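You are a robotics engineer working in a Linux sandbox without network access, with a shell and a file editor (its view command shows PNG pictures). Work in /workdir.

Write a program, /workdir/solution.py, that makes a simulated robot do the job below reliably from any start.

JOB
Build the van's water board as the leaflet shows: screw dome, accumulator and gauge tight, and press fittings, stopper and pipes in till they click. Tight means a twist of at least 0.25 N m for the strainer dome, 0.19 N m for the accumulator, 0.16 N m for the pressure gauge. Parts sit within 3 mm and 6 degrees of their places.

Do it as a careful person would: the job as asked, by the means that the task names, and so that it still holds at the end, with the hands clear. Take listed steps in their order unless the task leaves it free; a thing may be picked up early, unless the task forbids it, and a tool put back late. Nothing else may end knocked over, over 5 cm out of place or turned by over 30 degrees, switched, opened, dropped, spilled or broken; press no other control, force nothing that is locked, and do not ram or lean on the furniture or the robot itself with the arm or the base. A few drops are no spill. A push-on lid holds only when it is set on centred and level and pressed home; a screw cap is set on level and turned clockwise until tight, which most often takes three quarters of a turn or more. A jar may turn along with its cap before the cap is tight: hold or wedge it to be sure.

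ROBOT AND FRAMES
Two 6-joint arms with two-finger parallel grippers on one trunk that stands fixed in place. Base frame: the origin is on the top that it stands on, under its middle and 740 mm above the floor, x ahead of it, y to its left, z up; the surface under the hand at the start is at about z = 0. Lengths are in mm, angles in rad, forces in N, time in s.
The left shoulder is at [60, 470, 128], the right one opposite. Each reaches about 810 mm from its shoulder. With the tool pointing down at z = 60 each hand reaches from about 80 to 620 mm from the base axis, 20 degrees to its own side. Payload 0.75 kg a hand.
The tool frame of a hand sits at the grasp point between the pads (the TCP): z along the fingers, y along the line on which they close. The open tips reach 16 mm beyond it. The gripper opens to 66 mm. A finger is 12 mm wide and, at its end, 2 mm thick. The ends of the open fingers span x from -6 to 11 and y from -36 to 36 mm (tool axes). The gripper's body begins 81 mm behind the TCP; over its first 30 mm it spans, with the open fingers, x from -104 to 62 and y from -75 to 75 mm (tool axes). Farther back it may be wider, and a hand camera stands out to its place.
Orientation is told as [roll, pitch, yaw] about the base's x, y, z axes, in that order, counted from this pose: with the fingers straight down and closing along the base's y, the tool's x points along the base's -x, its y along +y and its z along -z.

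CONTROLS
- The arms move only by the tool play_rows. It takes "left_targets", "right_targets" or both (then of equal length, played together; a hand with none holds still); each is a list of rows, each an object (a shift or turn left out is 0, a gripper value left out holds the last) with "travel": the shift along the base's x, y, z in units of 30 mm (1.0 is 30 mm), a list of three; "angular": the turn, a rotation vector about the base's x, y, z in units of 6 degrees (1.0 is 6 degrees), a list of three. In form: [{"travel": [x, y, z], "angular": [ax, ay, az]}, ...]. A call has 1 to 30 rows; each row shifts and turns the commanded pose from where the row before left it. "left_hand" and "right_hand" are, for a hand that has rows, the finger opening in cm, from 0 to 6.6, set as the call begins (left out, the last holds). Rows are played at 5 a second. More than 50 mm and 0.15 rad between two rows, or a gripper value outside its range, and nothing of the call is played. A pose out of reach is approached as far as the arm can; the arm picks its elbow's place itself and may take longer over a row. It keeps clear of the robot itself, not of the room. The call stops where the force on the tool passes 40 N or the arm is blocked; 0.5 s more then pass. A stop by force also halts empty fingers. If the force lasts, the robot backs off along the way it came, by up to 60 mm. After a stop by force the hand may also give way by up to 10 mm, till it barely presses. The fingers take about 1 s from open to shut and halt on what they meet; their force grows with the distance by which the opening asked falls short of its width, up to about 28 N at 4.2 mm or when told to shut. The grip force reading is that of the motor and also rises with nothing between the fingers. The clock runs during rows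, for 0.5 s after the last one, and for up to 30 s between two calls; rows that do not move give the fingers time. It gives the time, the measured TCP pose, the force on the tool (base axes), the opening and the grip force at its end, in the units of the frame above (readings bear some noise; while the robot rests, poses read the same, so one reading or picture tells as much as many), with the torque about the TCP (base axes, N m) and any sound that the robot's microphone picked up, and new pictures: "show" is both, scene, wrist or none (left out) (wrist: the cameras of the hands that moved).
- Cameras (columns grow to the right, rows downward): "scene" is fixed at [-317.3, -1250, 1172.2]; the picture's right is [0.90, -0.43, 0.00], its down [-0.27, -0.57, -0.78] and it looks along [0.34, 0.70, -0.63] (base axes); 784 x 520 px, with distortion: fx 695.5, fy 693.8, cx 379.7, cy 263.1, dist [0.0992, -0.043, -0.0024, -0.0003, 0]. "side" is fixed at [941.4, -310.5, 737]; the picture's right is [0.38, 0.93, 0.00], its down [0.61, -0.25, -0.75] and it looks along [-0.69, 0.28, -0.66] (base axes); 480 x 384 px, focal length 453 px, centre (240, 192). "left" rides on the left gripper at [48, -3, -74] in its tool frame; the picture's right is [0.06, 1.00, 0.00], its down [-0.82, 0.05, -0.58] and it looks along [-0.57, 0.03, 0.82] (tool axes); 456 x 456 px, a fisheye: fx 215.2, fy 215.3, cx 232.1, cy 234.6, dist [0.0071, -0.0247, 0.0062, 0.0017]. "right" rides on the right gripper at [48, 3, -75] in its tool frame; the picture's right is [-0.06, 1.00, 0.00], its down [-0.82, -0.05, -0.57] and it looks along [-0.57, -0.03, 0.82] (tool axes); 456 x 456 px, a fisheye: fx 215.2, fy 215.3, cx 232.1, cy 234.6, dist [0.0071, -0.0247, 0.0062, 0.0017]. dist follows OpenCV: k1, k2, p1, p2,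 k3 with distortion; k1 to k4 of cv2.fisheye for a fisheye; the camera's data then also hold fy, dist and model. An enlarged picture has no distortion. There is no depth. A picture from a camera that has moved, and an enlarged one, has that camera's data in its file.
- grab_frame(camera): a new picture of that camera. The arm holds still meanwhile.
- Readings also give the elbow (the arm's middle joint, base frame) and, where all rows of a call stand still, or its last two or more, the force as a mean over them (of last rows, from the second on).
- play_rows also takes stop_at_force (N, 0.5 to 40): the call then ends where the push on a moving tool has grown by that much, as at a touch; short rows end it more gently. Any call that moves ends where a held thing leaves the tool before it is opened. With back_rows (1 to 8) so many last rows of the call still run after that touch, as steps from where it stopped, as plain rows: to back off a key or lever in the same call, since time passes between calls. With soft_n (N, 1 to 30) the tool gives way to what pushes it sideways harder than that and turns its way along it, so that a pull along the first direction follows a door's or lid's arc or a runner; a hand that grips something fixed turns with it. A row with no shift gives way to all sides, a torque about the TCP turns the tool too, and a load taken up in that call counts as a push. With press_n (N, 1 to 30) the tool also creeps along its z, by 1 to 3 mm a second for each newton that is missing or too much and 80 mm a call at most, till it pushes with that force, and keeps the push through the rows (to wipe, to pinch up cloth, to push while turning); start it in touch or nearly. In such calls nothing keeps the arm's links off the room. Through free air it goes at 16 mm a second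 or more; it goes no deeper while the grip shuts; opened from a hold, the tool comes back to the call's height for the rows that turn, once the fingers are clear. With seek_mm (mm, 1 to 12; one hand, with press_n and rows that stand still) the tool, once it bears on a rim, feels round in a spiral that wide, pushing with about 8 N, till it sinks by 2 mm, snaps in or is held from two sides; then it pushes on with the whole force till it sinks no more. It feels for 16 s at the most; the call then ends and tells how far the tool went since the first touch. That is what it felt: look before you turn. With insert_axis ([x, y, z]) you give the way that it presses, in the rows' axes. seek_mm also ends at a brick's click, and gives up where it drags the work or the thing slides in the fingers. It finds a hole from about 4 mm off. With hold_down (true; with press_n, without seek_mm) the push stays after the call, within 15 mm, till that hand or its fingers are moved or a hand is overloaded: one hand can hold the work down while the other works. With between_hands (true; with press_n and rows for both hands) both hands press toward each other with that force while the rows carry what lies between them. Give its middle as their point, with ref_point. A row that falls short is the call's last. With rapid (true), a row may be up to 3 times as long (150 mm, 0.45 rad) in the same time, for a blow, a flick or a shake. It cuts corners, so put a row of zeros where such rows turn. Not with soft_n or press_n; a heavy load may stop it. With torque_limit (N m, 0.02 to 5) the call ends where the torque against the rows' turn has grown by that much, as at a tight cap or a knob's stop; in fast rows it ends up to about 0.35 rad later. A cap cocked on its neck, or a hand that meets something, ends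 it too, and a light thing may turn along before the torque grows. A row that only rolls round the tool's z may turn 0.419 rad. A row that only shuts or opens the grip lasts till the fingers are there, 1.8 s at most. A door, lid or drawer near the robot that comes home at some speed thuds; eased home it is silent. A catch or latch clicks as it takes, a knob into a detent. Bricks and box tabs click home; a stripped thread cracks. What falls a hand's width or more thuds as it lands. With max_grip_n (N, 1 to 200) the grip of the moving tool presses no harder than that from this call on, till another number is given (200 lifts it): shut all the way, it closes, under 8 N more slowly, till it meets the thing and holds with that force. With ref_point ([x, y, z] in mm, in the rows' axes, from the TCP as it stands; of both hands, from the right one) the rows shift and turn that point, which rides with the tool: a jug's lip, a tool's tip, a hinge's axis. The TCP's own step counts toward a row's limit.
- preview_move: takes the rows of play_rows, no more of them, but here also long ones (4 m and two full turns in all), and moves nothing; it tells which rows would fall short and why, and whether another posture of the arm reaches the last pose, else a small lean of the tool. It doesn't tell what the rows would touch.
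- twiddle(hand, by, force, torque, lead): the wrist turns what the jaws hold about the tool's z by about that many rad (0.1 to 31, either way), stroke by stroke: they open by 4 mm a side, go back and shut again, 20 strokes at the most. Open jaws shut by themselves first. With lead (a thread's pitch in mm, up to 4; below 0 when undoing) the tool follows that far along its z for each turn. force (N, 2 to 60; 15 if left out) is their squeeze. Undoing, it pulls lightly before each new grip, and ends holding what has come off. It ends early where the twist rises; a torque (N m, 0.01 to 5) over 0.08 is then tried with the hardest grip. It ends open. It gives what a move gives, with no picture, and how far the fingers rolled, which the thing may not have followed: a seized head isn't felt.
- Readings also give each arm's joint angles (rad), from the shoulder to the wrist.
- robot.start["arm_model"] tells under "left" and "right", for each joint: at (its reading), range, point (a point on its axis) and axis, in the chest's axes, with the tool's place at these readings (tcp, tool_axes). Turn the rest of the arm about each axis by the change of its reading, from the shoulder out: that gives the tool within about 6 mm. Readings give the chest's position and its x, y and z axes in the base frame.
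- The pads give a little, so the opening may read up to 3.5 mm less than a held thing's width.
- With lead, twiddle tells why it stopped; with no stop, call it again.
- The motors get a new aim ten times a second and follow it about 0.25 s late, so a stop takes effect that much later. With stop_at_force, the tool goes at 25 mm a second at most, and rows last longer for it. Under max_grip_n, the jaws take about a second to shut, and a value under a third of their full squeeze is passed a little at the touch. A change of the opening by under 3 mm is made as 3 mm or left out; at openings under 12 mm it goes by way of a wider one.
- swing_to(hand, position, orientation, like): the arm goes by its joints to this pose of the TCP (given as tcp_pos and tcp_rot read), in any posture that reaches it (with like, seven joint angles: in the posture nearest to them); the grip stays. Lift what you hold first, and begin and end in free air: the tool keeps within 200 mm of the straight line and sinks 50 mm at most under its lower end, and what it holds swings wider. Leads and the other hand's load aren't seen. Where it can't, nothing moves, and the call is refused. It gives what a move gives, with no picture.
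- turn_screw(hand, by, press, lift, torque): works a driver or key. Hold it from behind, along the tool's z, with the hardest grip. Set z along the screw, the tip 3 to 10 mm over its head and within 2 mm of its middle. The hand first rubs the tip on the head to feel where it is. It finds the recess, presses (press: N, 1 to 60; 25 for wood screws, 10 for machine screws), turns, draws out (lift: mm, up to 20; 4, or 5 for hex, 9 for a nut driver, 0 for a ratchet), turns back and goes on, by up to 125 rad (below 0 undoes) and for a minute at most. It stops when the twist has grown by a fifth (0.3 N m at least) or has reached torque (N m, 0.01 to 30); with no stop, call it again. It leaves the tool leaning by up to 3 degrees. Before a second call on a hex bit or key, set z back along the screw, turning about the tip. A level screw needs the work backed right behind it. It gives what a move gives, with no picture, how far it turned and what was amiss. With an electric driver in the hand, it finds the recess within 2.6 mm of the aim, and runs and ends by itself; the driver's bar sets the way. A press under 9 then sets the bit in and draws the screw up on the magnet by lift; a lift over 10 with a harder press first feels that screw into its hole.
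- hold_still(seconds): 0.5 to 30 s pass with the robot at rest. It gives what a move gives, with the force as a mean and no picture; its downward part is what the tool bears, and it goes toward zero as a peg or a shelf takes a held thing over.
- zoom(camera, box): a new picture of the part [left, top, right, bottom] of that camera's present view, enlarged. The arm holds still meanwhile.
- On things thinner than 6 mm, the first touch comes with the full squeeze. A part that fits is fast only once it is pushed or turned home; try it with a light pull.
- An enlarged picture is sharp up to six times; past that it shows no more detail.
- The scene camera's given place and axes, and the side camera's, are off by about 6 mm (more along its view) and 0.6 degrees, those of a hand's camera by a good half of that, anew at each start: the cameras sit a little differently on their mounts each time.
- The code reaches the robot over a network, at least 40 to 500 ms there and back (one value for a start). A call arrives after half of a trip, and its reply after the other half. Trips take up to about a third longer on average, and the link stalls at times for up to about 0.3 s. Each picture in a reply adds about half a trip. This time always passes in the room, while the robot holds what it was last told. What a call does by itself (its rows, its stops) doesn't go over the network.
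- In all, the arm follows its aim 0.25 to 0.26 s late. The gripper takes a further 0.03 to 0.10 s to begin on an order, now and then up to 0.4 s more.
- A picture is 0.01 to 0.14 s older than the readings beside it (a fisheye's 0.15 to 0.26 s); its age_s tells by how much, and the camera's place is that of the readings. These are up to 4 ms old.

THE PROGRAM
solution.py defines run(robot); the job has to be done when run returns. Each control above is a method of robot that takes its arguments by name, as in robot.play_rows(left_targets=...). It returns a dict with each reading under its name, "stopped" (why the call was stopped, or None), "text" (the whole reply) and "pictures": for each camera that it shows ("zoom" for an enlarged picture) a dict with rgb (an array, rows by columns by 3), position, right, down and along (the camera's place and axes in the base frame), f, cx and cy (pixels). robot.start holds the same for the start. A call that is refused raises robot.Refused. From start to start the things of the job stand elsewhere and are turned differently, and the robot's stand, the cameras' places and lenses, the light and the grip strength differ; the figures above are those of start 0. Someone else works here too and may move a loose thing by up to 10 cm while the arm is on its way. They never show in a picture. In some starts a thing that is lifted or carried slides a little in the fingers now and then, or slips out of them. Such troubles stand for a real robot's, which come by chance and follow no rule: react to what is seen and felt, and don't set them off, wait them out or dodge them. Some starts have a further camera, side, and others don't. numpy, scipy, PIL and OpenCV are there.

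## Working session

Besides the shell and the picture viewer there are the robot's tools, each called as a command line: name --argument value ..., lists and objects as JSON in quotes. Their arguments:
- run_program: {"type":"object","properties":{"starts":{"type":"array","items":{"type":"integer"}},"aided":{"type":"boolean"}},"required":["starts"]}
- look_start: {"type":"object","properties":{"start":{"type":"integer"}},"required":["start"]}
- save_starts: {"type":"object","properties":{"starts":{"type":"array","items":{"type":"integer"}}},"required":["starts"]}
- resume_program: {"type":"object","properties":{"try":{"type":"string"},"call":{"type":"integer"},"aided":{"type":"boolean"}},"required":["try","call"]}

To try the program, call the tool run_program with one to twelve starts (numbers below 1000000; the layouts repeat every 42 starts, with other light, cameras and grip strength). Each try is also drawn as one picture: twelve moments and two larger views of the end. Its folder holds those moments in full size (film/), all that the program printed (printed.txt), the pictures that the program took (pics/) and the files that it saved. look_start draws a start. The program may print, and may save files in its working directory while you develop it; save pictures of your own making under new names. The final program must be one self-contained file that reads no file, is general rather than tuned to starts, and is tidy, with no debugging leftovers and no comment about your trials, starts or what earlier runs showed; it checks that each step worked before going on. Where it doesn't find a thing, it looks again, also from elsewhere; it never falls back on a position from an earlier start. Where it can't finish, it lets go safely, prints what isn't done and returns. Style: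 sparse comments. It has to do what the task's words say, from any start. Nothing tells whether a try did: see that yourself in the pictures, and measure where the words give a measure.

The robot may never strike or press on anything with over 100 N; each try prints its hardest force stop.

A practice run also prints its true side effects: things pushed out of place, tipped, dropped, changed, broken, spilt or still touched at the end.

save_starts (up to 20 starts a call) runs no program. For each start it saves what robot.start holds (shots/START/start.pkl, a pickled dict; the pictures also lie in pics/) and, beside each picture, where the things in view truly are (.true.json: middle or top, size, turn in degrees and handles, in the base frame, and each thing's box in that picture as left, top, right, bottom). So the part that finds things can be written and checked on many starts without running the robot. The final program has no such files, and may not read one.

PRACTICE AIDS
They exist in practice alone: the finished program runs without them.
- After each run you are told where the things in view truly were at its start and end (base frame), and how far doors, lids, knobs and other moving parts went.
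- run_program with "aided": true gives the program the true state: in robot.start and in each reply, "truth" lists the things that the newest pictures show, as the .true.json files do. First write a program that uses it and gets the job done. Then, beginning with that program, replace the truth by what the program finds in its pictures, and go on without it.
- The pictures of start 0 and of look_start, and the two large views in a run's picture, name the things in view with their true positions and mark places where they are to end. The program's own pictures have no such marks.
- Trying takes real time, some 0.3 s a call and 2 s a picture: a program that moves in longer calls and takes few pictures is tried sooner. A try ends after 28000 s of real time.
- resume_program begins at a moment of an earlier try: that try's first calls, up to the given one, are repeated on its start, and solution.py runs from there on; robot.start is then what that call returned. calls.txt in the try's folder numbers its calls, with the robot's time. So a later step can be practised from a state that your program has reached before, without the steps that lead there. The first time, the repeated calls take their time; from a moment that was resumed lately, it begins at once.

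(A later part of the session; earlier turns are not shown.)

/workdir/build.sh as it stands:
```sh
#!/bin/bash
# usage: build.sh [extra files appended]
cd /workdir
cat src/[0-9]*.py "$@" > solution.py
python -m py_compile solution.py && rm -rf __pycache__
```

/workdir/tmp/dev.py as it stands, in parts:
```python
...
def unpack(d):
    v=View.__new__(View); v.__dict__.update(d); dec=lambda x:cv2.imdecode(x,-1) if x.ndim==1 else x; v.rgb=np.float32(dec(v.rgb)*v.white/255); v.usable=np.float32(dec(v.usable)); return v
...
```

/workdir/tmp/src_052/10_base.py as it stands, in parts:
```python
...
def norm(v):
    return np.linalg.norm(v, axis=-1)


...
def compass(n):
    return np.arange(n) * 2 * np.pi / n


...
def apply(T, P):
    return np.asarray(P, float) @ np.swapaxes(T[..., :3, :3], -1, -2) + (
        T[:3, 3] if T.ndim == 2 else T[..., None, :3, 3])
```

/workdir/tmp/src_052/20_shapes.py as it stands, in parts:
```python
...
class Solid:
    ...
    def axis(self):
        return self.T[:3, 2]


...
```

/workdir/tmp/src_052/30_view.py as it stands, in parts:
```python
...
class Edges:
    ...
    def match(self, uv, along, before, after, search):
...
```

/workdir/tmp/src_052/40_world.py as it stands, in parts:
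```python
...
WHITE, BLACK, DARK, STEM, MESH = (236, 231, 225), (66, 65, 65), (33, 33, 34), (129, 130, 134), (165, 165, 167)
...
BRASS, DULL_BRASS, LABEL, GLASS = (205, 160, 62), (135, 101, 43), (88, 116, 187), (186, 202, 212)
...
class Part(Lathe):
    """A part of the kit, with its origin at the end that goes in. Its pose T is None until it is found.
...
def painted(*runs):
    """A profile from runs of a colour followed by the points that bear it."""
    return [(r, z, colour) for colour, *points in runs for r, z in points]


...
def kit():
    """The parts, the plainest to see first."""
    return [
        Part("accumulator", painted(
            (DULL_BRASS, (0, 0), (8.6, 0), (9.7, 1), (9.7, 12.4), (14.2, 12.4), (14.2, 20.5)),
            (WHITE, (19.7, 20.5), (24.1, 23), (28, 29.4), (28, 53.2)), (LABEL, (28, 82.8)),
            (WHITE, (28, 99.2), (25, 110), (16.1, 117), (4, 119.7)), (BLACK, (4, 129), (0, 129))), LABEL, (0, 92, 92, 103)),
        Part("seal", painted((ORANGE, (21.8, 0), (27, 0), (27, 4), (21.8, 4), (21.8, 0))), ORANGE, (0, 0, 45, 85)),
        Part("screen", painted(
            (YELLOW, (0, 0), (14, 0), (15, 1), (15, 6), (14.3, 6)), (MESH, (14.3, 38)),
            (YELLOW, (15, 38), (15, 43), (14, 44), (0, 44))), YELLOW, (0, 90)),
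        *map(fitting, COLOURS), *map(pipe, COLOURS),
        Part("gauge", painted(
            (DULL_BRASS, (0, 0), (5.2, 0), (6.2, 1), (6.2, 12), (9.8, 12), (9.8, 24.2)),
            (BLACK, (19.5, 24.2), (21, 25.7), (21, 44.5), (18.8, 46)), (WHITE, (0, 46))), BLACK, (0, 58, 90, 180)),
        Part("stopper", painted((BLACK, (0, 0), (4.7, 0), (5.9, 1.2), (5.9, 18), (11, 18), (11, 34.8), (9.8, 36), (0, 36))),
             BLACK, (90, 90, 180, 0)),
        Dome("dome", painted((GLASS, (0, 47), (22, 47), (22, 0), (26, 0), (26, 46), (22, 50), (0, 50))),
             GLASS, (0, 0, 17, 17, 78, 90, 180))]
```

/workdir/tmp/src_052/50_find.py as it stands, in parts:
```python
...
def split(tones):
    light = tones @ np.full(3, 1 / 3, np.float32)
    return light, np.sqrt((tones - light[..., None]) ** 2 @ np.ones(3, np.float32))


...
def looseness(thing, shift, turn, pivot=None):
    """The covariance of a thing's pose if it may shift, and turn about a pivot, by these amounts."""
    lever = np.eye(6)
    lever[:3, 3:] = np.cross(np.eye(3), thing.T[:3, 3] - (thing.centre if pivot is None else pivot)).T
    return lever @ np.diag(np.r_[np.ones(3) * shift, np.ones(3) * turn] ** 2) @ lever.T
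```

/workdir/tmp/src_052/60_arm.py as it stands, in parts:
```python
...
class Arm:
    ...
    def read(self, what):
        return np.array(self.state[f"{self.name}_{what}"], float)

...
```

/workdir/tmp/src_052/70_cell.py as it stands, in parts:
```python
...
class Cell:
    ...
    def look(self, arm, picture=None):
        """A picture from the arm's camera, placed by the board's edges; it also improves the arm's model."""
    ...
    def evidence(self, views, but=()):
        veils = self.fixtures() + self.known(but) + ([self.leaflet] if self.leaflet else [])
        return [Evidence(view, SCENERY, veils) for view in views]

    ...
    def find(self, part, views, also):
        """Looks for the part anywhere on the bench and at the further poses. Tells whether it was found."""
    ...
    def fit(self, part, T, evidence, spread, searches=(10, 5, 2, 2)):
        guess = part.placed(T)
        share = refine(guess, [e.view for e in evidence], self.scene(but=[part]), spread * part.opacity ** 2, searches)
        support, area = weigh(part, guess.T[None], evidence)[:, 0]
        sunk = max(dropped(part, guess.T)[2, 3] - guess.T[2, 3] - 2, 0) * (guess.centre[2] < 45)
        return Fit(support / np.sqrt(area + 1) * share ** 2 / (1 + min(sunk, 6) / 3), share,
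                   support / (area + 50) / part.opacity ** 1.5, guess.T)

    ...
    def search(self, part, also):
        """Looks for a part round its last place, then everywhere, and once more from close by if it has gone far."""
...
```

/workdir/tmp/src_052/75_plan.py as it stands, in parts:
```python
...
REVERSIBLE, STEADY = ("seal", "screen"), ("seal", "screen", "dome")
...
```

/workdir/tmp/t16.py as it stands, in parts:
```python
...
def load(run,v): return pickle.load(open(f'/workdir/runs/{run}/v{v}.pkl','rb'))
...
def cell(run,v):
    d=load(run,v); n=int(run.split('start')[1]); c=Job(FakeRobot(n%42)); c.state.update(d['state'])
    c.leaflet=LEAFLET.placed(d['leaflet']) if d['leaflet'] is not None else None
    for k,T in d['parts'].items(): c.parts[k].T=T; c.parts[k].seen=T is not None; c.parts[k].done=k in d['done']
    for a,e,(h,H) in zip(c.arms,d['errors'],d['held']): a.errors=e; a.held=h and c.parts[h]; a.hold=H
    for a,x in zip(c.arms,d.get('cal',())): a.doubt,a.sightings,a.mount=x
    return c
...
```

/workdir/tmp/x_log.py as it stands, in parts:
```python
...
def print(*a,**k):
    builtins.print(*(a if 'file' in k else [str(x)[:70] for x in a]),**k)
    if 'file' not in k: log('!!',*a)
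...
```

View /workdir/tmp/a.png

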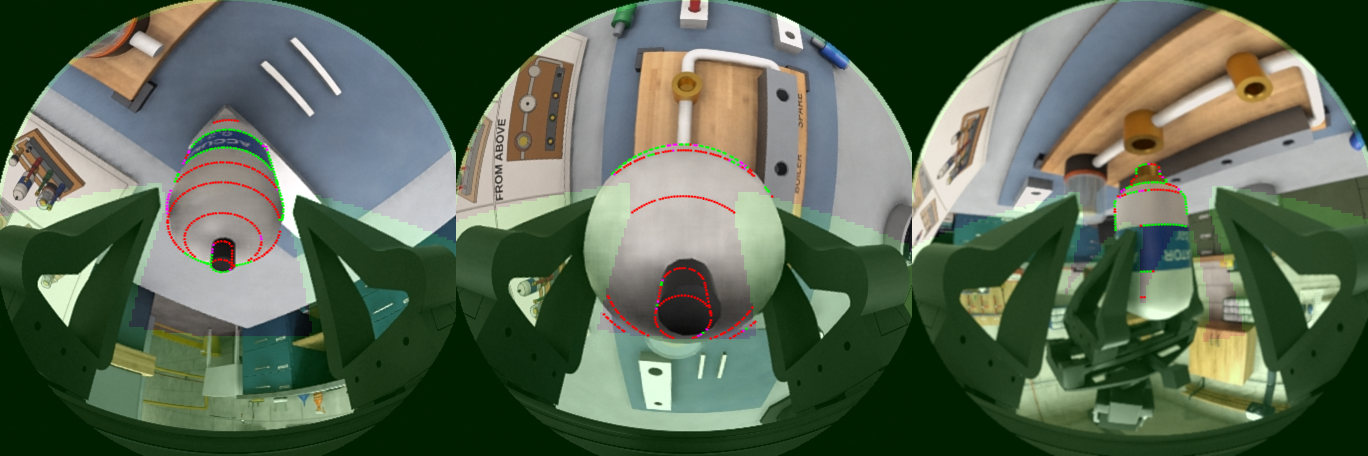

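```bash
cd /workdir; grep -n "^class Lathe" -A62 src/20_shapes.py | cut -d- -f2- ; grep -n "^class Edges" -A42 src/30_view.py | cut -d- -f2-
```

```text
93:class Lathe(Solid):
    """A body turned about its z. The profile lists (radius, z, colour of the face that ends there),
    and runs outward along the underside, up the outside and inward over the top."""

    def __init__(self, profile, T=None, blur=0.0):
        self.r, self.z = np.array([p[:2] for p in profile], float).T
        self.colours = np.array([p[2] for p in profile[1:]], float)
        self.T, self.blur = T, blur
        self.normals = unit(np.c_[np.diff(self.z), -np.diff(self.r)])
        self.middle = Z * (self.z.min() + self.z.max()) / 2
        self.reach = np.hypot(self.r, self.z - self.middle[2]).max()
        self.radius, self.length = self.r.max(), self.z.max()
        self.points = grid((-self.radius, self.radius), (-self.radius, self.radius), (self.z.min(), self.length))

    def edges(self, eye):
        lines = []
        for r, z in zip(self.r, self.z):
            if r > 0:
                n = int(12 * r) + 8
                a = compass(n)
                lines.append((np.c_[r * np.cos(a), r * np.sin(a), np.full(n, z)],
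                              np.c_[-np.sin(a), np.cos(a), np.zeros(n)] * 2 * np.pi * r / n))
        for r0, z0, r1, z1 in zip(self.r, self.z, self.r[1:], self.z[1:]):
            if z0 != z1:
                c = (r0 - (r1 - r0) / (z1 - z0) * (z0 - eye[2])) / (np.hypot(eye[0], eye[1]) + 1e-9)
                for sign in (1, -1) if abs(c) < 1 else ():
                    out = spin(2, np.arctan2(eye[1], eye[0]) + sign * np.arccos(c)) @ X
                    lines.append(segment(out * r0 + Z * z0, out * r1 + Z * z1, 0.5))
        return [np.concatenate(part) for part in zip(*lines)]

    def cast(self, eye, rays):
        nr, nz = self.normals.T
        level = nr * self.r[:-1] + nz * self.z[:-1] - nz * eye[2]
        rise = rays[:, 2:] * nz
        a = nr ** 2 * (rays[:, :2] ** 2).sum(1)[:, None] - rise ** 2
        b = nr ** 2 * (rays[:, :2] @ eye[:2])[:, None] + level * rise
        c = nr ** 2 * (eye[:2] @ eye[:2]) - level ** 2
        root = np.where(nr == 0, 0, b * b - a * c)
        a = np.where(np.abs(a) < 1e-12, 1e-12, a)
        length = np.hypot(np.diff(self.r), np.diff(self.z))
        depths = np.full(a.shape, np.inf)
        for sign in (1, -1):
            t = (sign * np.sqrt(np.maximum(root, 0)) - b) / a
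            dr = np.hypot(eye[0] + t * rays[:, :1], eye[1] + t * rays[:, 1:2]) - self.r[:-1]
            dz = eye[2] + t * rays[:, 2:] - self.z[:-1]
            along = dz * nr - dr * nz
            hit = (root >= 0) & (t > 0) & (along >= 0) & (along <= length) & (np.abs(dr * nr + dz * nz) < 1e-3)
            depths = np.minimum(depths, np.where(hit, t, np.inf))
        face, depth = depths.argmin(1), depths.min(1)
        out = unit(eye[:2] + rays[:, :2] * np.minimum(depth, 1e6)[:, None])
        return depth, np.c_[out * nr[face, None], nz[face]], self.colours[face]

    def distance(self, P):
        dr = np.hypot(P[..., :1], P[..., 1:2]) - self.r[:-1]
        dz = P[..., 2:] - self.z[:-1]
        er, ez = np.diff(self.r), np.diff(self.z)
        t = np.clip((dr * er + dz * ez) / (er ** 2 + ez ** 2), 0, 1)
        crossings = ((dz > 0) != (dz > ez)) & (dr < dz * er / np.where(ez == 0, 1, ez))
        return np.hypot(dr - t * er, dz - t * ez).min(-1) * np.where(crossings.sum(-1) % 2, -1, 1)

    def skin(self, step, rims=False):
        rings = []
        for k, (nr, nz) in enumerate(self.normals):
107:class Edges:
    """Points on the edges of some solids that a view should show, and where its picture has them."""

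    def __init__(self, view, solids, scene, search, spacing=3.0, contrast=22.0):
        self.view = view
        points, steps, owner = [], [], []
        for k, solid in enumerate(solids):
            p, step = solid.edges(apply(inv(solid.T), view.eye))
            points.append(apply(solid.T, p))
            steps.append(step @ solid.T[:3, :3].T)
            owner.append(np.full(len(p), k))
        points, steps, owner = map(np.concatenate, (points, steps, owner))
        uv = view.project(points)
        along = view.project(points + steps) - uv
        run = np.cumsum(np.minimum(norm(along), spacing)) // spacing
        keep = np.flatnonzero((np.diff(run, prepend=0) > 0) & (sample(view.usable, uv) > 0.99))
        points, owner, uv, along = points[keep], owner[keep], uv[keep], unit(along[keep])
        normal = along[:, ::-1] * [1, -1]

        sides = uv[:, None] + normal[:, None] * np.array([-1.6, -0.06, 0.06, 1.6])[:, None]
        depth, colour, _ = cast(scene, view.eye, view.rays(sides.reshape(-1, 2)))
        depth, colour = depth.reshape(-1, 4), np.minimum(colour, view.white).reshape(-1, 4, 3)
        step = colour[:, 2] - colour[:, 1]
        clutter = norm(colour[:, 1] - colour[:, 0]) + norm(colour[:, 3] - colour[:, 2])
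        distance = norm(points - view.eye)
        good = (depth[:, 1:3].max(1) > distance - 0.5) & (depth.min(1) > 0.8 * distance - 5)
        good &= (norm(step) > contrast) & (clutter < 0.6 * norm(step)) & np.isfinite(depth).all(1)
        self.points, self.owner, self.normal = points[good], owner[good], normal[good]
        blur = np.array([s.blur for s in solids])[self.owner] * view.focal[0] / distance[good]
        self.sigma = np.hypot(0.3, blur)
        self.match(uv[good], along[good], colour[good, 0], colour[good, 3], search)

    def match(self, uv, along, before, after, search):
        offsets = np.arange(-search - 2, search + 2.1, 0.5)
        line = uv[:, None] + self.normal[:, None] * offsets[:, None]
        profile = sum(sample(self.view.rgb, line + k * along[:, None], cv2.INTER_CUBIC) for k in (-1, 0, 1)) / 3
        usable = sample(self.view.usable, line) > 0.99
        step = after - before
        size = norm(step)[:, None]
        level = np.einsum("nsc,nc->ns", profile, unit(step))
        slope = level[:, 5:-3] - level[:, 3:-5] + 0.5 * (level[:, 6:-2] - level[:, 2:-6])
        wrong = norm(profile[:, :-8] - before[:, None]) ** 2 + norm(profile[:, 8:] - after[:, None]) ** 2
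        score = np.minimum(slope / size, 0.6) / (1 + wrong / (60 + 0.3 * size) ** 2)
```

```bash
cd /workdir; python - <<'E'
def sub(p,*pairs):
    s=open(p).read()
    for a,b in pairs:
        assert s.count(a)==1,(p,a,s.count(a))
        s=s.replace(a,b)
    open(p,'w').write(s)
sub('src/20_shapes.py',
('''        self.middle = Z * (self.z.min()''','''        blended = ((self.normals[1:] * self.normals[:-1]).sum(1) > 0.75) & (norm(np.diff(self.colours, axis=0)) == 0)
        self.sharp = (self.r > 0) & np.r_[True, ~blended, True]
        self.middle = Z * (self.z.min()'''),
('''        for r, z in zip(self.r, self.z):
            if r > 0:
                n = int(12 * r) + 8
                a = compass(n)
                lines.append((np.c_[r * np.cos(a), r * np.sin(a), np.full(n, z)],
                              np.c_[-np.sin(a), np.cos(a), np.zeros(n)] * 2 * np.pi * r / n))
''','''        for r, z in zip(self.r[self.sharp], self.z[self.sharp]):
            n = int(12 * r) + 8
            a = compass(n)
            lines.append((np.c_[r * np.cos(a), r * np.sin(a), np.full(n, z)],
                          np.c_[-np.sin(a), np.cos(a), np.zeros(n)] * 2 * np.pi * r / n))
'''))
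E
cd tmp; cat > t67.py <<'E'
from t16 import *
import re
def acc(r,zb,zt):
    return Part("accumulator", painted(
            (DULL_BRASS, (0, 0), (8.6, 0), (9.7, 1), (9.7, 12.4), (14.2, 12.4), (14.2, 20.5)),
            (WHITE, (19.7, 20.5), (24.1, 23), (28, 29.4), (28, 53.2)), (LABEL, (28, 82.8)),
            (WHITE, (28, 99.2), (25, 110), (16.1, 117), (r, zb)), (BLACK, (r, zt), (0, zt))), LABEL, (0, 92, 92, 103))
cases=[]
for run in sorted(glob.glob('/workdir/runs/052_*')):
    name=os.path.basename(run); L=open(run+'/dbg.txt').read().split('\n')
    for i,l in enumerate(L):
        if re.match('(PICK|HOVER|CHECK) accu',l):
            ks=[int(m[1]) for x in L[i:i+8] if (m:=re.search(r'look(\d+)',x))][:1 if l[0]=='P' else 2]
            c=cell(name,ks[-1]); p=c.parts['accumulator']
            cases.append((l[0],c,p,c.evidence([unpack(load(name,k)['view']) for k in ks],but=[p])))
for r,zb,zt in eval(sys.argv[1]):
    S={'P':[],'H':[],'C':[]}
    for t,c,p,ev in cases:
        q=acc(r,zb,zt); q.T=p.T; c.parts['accumulator']=q
        S[t].append(c.fit(q,p.T,ev,looseness(q,2,.04)).share)
    print(r,zb,zt,*[(t,np.r_[np.mean(s),np.sort(s)[:3]]) for t,s in S.items()],flush=True)
E
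python t67.py "[(4,119.7,129),(4.5,119.7,129),(5,119.7,129),(5.5,119.7,129)]" > o0.txt & python t67.py "[(4.5,119,128),(5,119,128),(4.5,118,128),(5,118,128),(5,120,128)]" > o1.txt; wait; cat o0.txt o1.txt | sed 's/array//g'
```

```text
4 119.7 129 ('P', ([0.82, 0.72, 0.76, 0.77])) ('H', ([0.67, 0.4 , 0.41, 0.51])) ('C', ([0.78, 0.71, 0.72, 0.74]))
4.5 119.7 129 ('P', ([0.87, 0.81, 0.83, 0.83])) ('H', ([0.7 , 0.43, 0.49, 0.58])) ('C', ([0.82, 0.7 , 0.73, 0.76]))
5 119.7 129 ('P', ([0.88, 0.83, 0.83, 0.83])) ('H', ([0.72, 0.46, 0.57, 0.57])) ('C', ([0.83, 0.71, 0.73, 0.76]))
5.5 119.7 129 ('P', ([0.82, 0.74, 0.76, 0.78])) ('H', ([0.7 , 0.44, 0.52, 0.6 ])) ('C', ([0.79, 0.69, 0.69, 0.75]))
4.5 119 128 ('P', ([0.87, 0.8 , 0.81, 0.81])) ('H', ([0.68, 0.43, 0.5 , 0.54])) ('C', ([0.81, 0.7 , 0.71, 0.76]))
5 119 128 ('P', ([0.88, 0.81, 0.81, 0.84])) ('H', ([0.71, 0.46, 0.57, 0.61])) ('C', ([0.82, 0.7 , 0.7 , 0.75]))
4.5 118 128 ('P', ([0.87, 0.79, 0.81, 0.81])) ('H', ([0.68, 0.36, 0.48, 0.48])) ('C', ([0.82, 0.69, 0.72, 0.74]))
5 118 128 ('P', ([0.87, 0.8 , 0.82, 0.82])) ('H', ([0.7 , 0.38, 0.56, 0.58])) ('C', ([0.8 , 0.67, 0.71, 0.73]))
5 120 128 ('P', ([0.85, 0.77, 0.79, 0.79])) ('H', ([0.7 , 0.47, 0.47, 0.55])) ('C', ([0.81, 0.69, 0.73, 0.75]))
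```

```bash
cd /workdir; sed -i 's/(16.1, 117), (4, 119.7)), (BLACK, (4, 129), (0, 129)))/(16.1, 117), (5, 119.7)), (BLACK, (5, 129), (0, 129)))/' src/40_world.py; grep -c "(5, 119.7)" src/40_world.py; cd tmp; cat > t68.py <<'E'
from t16 import *
import re
for run in sorted(glob.glob('/workdir/runs/052_*')+glob.glob('/workdir/runs/034_*'))[int(sys.argv[1])::2]:
    name=os.path.basename(run); s=open(run+'/dbg.txt').read()
    ks=[int(k) for k in re.findall(r'look(\d+)',s[:s.index('INSTALL')])][2:]
    c=cell(name,ks[-1]+1); ref={n:p.T for n,p in c.parts.items()}; views=[unpack(load(name,k)['view']) for k in ks[:12]]
    for p in c.parts.values(): p.T=None; p.seen=False
    for p in [*c.parts.values()]*3:
        if not p.seen: c.find(p,views,[])
    bad=[(n,p.seen and round(float(norm(p.centre-apply(ref[n],p.middle))),1),p.seen and round(float(p.axis@ref[n][:3,2]),2)) for n,p in c.parts.items() if not p.seen or norm(p.centre-apply(ref[n],p.middle))>2 or (p.axis@ref[n][:3,2]<.98 and n not in REVERSIBLE)]
    print(name[4:],len(ks),bad,flush=True)
E
python t68.py 0 > o0.txt & python t68.py 1 > o1.txt; wait; cat o0.txt o1.txt | tr '\n' ';'; python - <<'E'
import re,glob,collections
S=collections.defaultdict(list)
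for d in glob.glob('/workdir/runs/052_*/dbg.txt'):
    st='SURVEY'
    for l in open(d):
        if re.match('[A-Z]',l): st=l.split()[0]
        m=re.match(r' seen (?:blue |red |green )?(\w+) .*?(?:moved )?\[[^\]]*\] \[[^\]]*\](?: moved \[[^\]]*\])? \[(\S+) (\S+) (\S+?)\]',l)
        if m: S[m[1],st].append((float(m[3]),float(m[4])))
print()
for k,v in sorted(S.items()):
    a=sorted(x[0] for x in v)[:3]; b=sorted(x[1] for x in v)[:2]
    if a[0]<.55 or b[0]<.8: print(k,len(v),a,b)
E
```

```text
1

('accumulator', 'CHECK') 24 [0.48, 0.52, 0.52] [0.93, 1.0]
('accumulator', 'PICK') 14 [0.42, 0.42, 0.49] [0.59, 0.91]
('accumulator', 'SURVEY') 12 [0.5, 0.58, 0.61] [1.1, 1.1]
('dome', 'PICK') 12 [0.33, 0.56, 0.59] [1.2, 3.4]
('dome', 'SURVEY') 12 [0.65, 0.68, 0.71] [0.64, 0.94]
('fitting', 'PICK') 45 [0.54, 0.63, 0.65] [1.4, 1.7]
('screen', 'PICK') 12 [0.5, 0.56, 0.68] [0.64, 1.4]
('screen', 'SURVEY') 12 [0.73, 0.74, 0.77] [0.71, 0.75]
('stopper', 'CHECK') 24 [0.85, 0.86, 0.86] [0.75, 0.91]Traceback (most recent call last):
  File "/workdir/tmp/t68.py", line 6, in <module>
    c=cell(name,ks[-1]+1); ref={n:p.T for n,p in c.parts.items()}; views=[unpack(load(name,k)['view']) for k in ks[:12]]
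                ~~^^^^
IndexError: list index out of range
Traceback (most recent call last):
  File "/workdir/tmp/t68.py", line 6, in <module>
    c=cell(name,ks[-1]+1); ref={n:p.T for n,p in c.parts.items()}; views=[unpack(load(name,k)['view']) for k in ks[:12]]
                ~~^^^^
IndexError: list index out of range
```

```bash
cd /workdir/tmp; head -c 600 ../runs/034_start102/dbg.txt; ls ../runs/034_start102 | grep -c pkl; sed -i "s/ks=\[int(k) for k in re.findall(r'look(\\\\d+)',s\[:s.index('INSTALL')\])\]\[2:\]/ks=list(range(3,15))/" t68.py; grep -n "ks=" t68.py; grep -n "INSTALL\|look1[3-6] " ../runs/052_start3003/dbg.txt | head -6
```

```text
  look1 l .92 [3.1 18.0 -4.3]
  look2 r .89 [-1.6 18.8 -1.4]
INSTALL seal
SEARCH seal
  #1 t4 r10 [372.1 -484.1 329.3] 12.2 F [6 0 2]
  #2 t8 l16 [340.9 89.6 207.1] 14.4 F [6 -8 3]
  look3 l .93 [-5.1 -.01 -.31]
  #4 t11 l10 [189.0 130.3 195.5] .19 F [4 -8 2]
  look4 l .87 [.39 -.34 -.18]
  #6 t14 l8 [228.7 298.3 195.3] 14.1 F [4 -6 2]
  look5 l .89 [.83 1.2 .70]
  #8 t19 l18 [489.9 251.3 228.8] 11.4 F [-8 5 -4]
  look6 l .86 [1.2 -1.8 .30]
  #10 t24 l19 [471.9 439.9 210.8] .59 F [10 -2 2]
  look7 l .81 [-.50 -.69 .04]
  #12 t27 l12 [289.1 430.2 190.0] 5.5 F [6 -1 2]
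  look8 l .85 [-.23 -.12 .122
5:    ks=list(range(3,15))
26:  look13 r .89 [.14 .47 .27]
28:  look14 r .84 [-.20 -.92 .17]
41:INSTALL seal
46:  look15 l .90 [.29 -.04 -.34]
54:  look16 l .93 [-.41 .08 -.02]
93:INSTALL screen
```

```bash
cd /workdir/tmp; python t68.py 0 > o0.txt 2>&1 & python t68.py 1 > o1.txt 2>&1; wait; cat o0.txt o1.txt | tr '\n' ';' | cut -c1-2500
```

```text
start102 12 [('stopper', 0.7, 0.97)];start69 12 [];start76 12 [];start78 12 [];start80 12 [];start83 12 [];start2036 12 [];start3003 12 [];start3012 12 [];start3019 12 [];start3023 12 [];start3034 12 [];Traceback (most recent call last):;  File "/workdir/tmp/t68.py", line 10, in <module>;    bad=[(n,p.seen and round(float(norm(p.centre-apply(ref[n],p.middle))),1),p.seen and round(float(p.axis@ref[n][:3,2]),2)) for n,p in c.parts.items() if not p.seen or norm(p.centre-apply(ref[n],p.middle))>2 or (p.axis@ref[n][:3,2]<.98 and n not in REVERSIBLE)];                                                                                                                                                                                       ~~~~~^^^^^^^^^^^^^^^^^;  File "/workdir/src/10_base.py", line 100, in apply;    return np.asarray(P, float) @ np.swapaxes(T[..., :3, :3], -1, -2) + (;                                              ~^^^^^^^^^^^^^;TypeError: 'NoneType' object is not subscriptable;
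```

```bash
cd /workdir/tmp; sed -i "s/ref={n:p.T for n,p in c.parts.items()}/ref={n:p.T if p.T is not None else load(name,30)['parts'][n] for n,p in c.parts.items()}/; s/\[int(sys.argv\[1\])::2\]/[int(sys.argv[1])::4]/" t68.py; python t68.py 1 > o0.txt 2>&1 & python t68.py 3 > o1.txt 2>&1; wait; cat o0.txt o1.txt | tr '\n' ';' | cut -c1-900; cd ..; ./build.sh; cp solution.py tmp/sol_053.py; rm -rf tmp/src_053; cp -r src tmp/src_053; echo; grep -c "pickle\|truth\|open(" solution.py
```

```text
Traceback (most recent call last):;  File "/workdir/tmp/t68.py", line 10, in <module>;    bad=[(n,p.seen and round(float(norm(p.centre-apply(ref[n],p.middle))),1),p.seen and round(float(p.axis@ref[n][:3,2]),2)) for n,p in c.parts.items() if not p.seen or norm(p.centre-apply(ref[n],p.middle))>2 or (p.axis@ref[n][:3,2]<.98 and n not in REVERSIBLE)];                                                                                                                                                                                       ~~~~~^^^^^^^^^^^^^^^^^;  File "/workdir/src/10_base.py", line 100, in apply;    return np.asarray(P, float) @ np.swapaxes(T[..., :3, :3], -1, -2) + (;                                              ~^^^^^^^^^^^^^;TypeError: 'NoneType' object is not subscriptable;start72 12 [];Traceback (most recent call last):;  File "/workdir/tmp/t68.py", line 10, in <module>;    bad

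0
```

```bash
cd /workdir/tmp; sed -i "s/    bad=\[\(.*\) for n,p in c.parts.items() if \(.*\)\]$/    bad=[(n,'noref',p.seen) for n,p in c.parts.items() if ref[n] is None]+[\1 for n,p in c.parts.items() if ref[n] is not None and (\2)]/" t68.py; python t68.py 1 > o0.txt 2>&1 & python t68.py 3 > o1.txt 2>&1; wait; cat o0.txt o1.txt | tr '\n' ';' | cut -c1-700
```

```text
start68 12 [('screen', 'noref', True)];start77 12 [];start82 12 [];start2044 12 [];start3016 12 [];start3024 12 [];start72 12 [];start79 12 [('accumulator', 'noref', True)];start87 12 [('accumulator', 'noref', True)];start3009 12 [];start3022 12 [];start3038 12 [('accumulator', 4.1, 1.0)];
```

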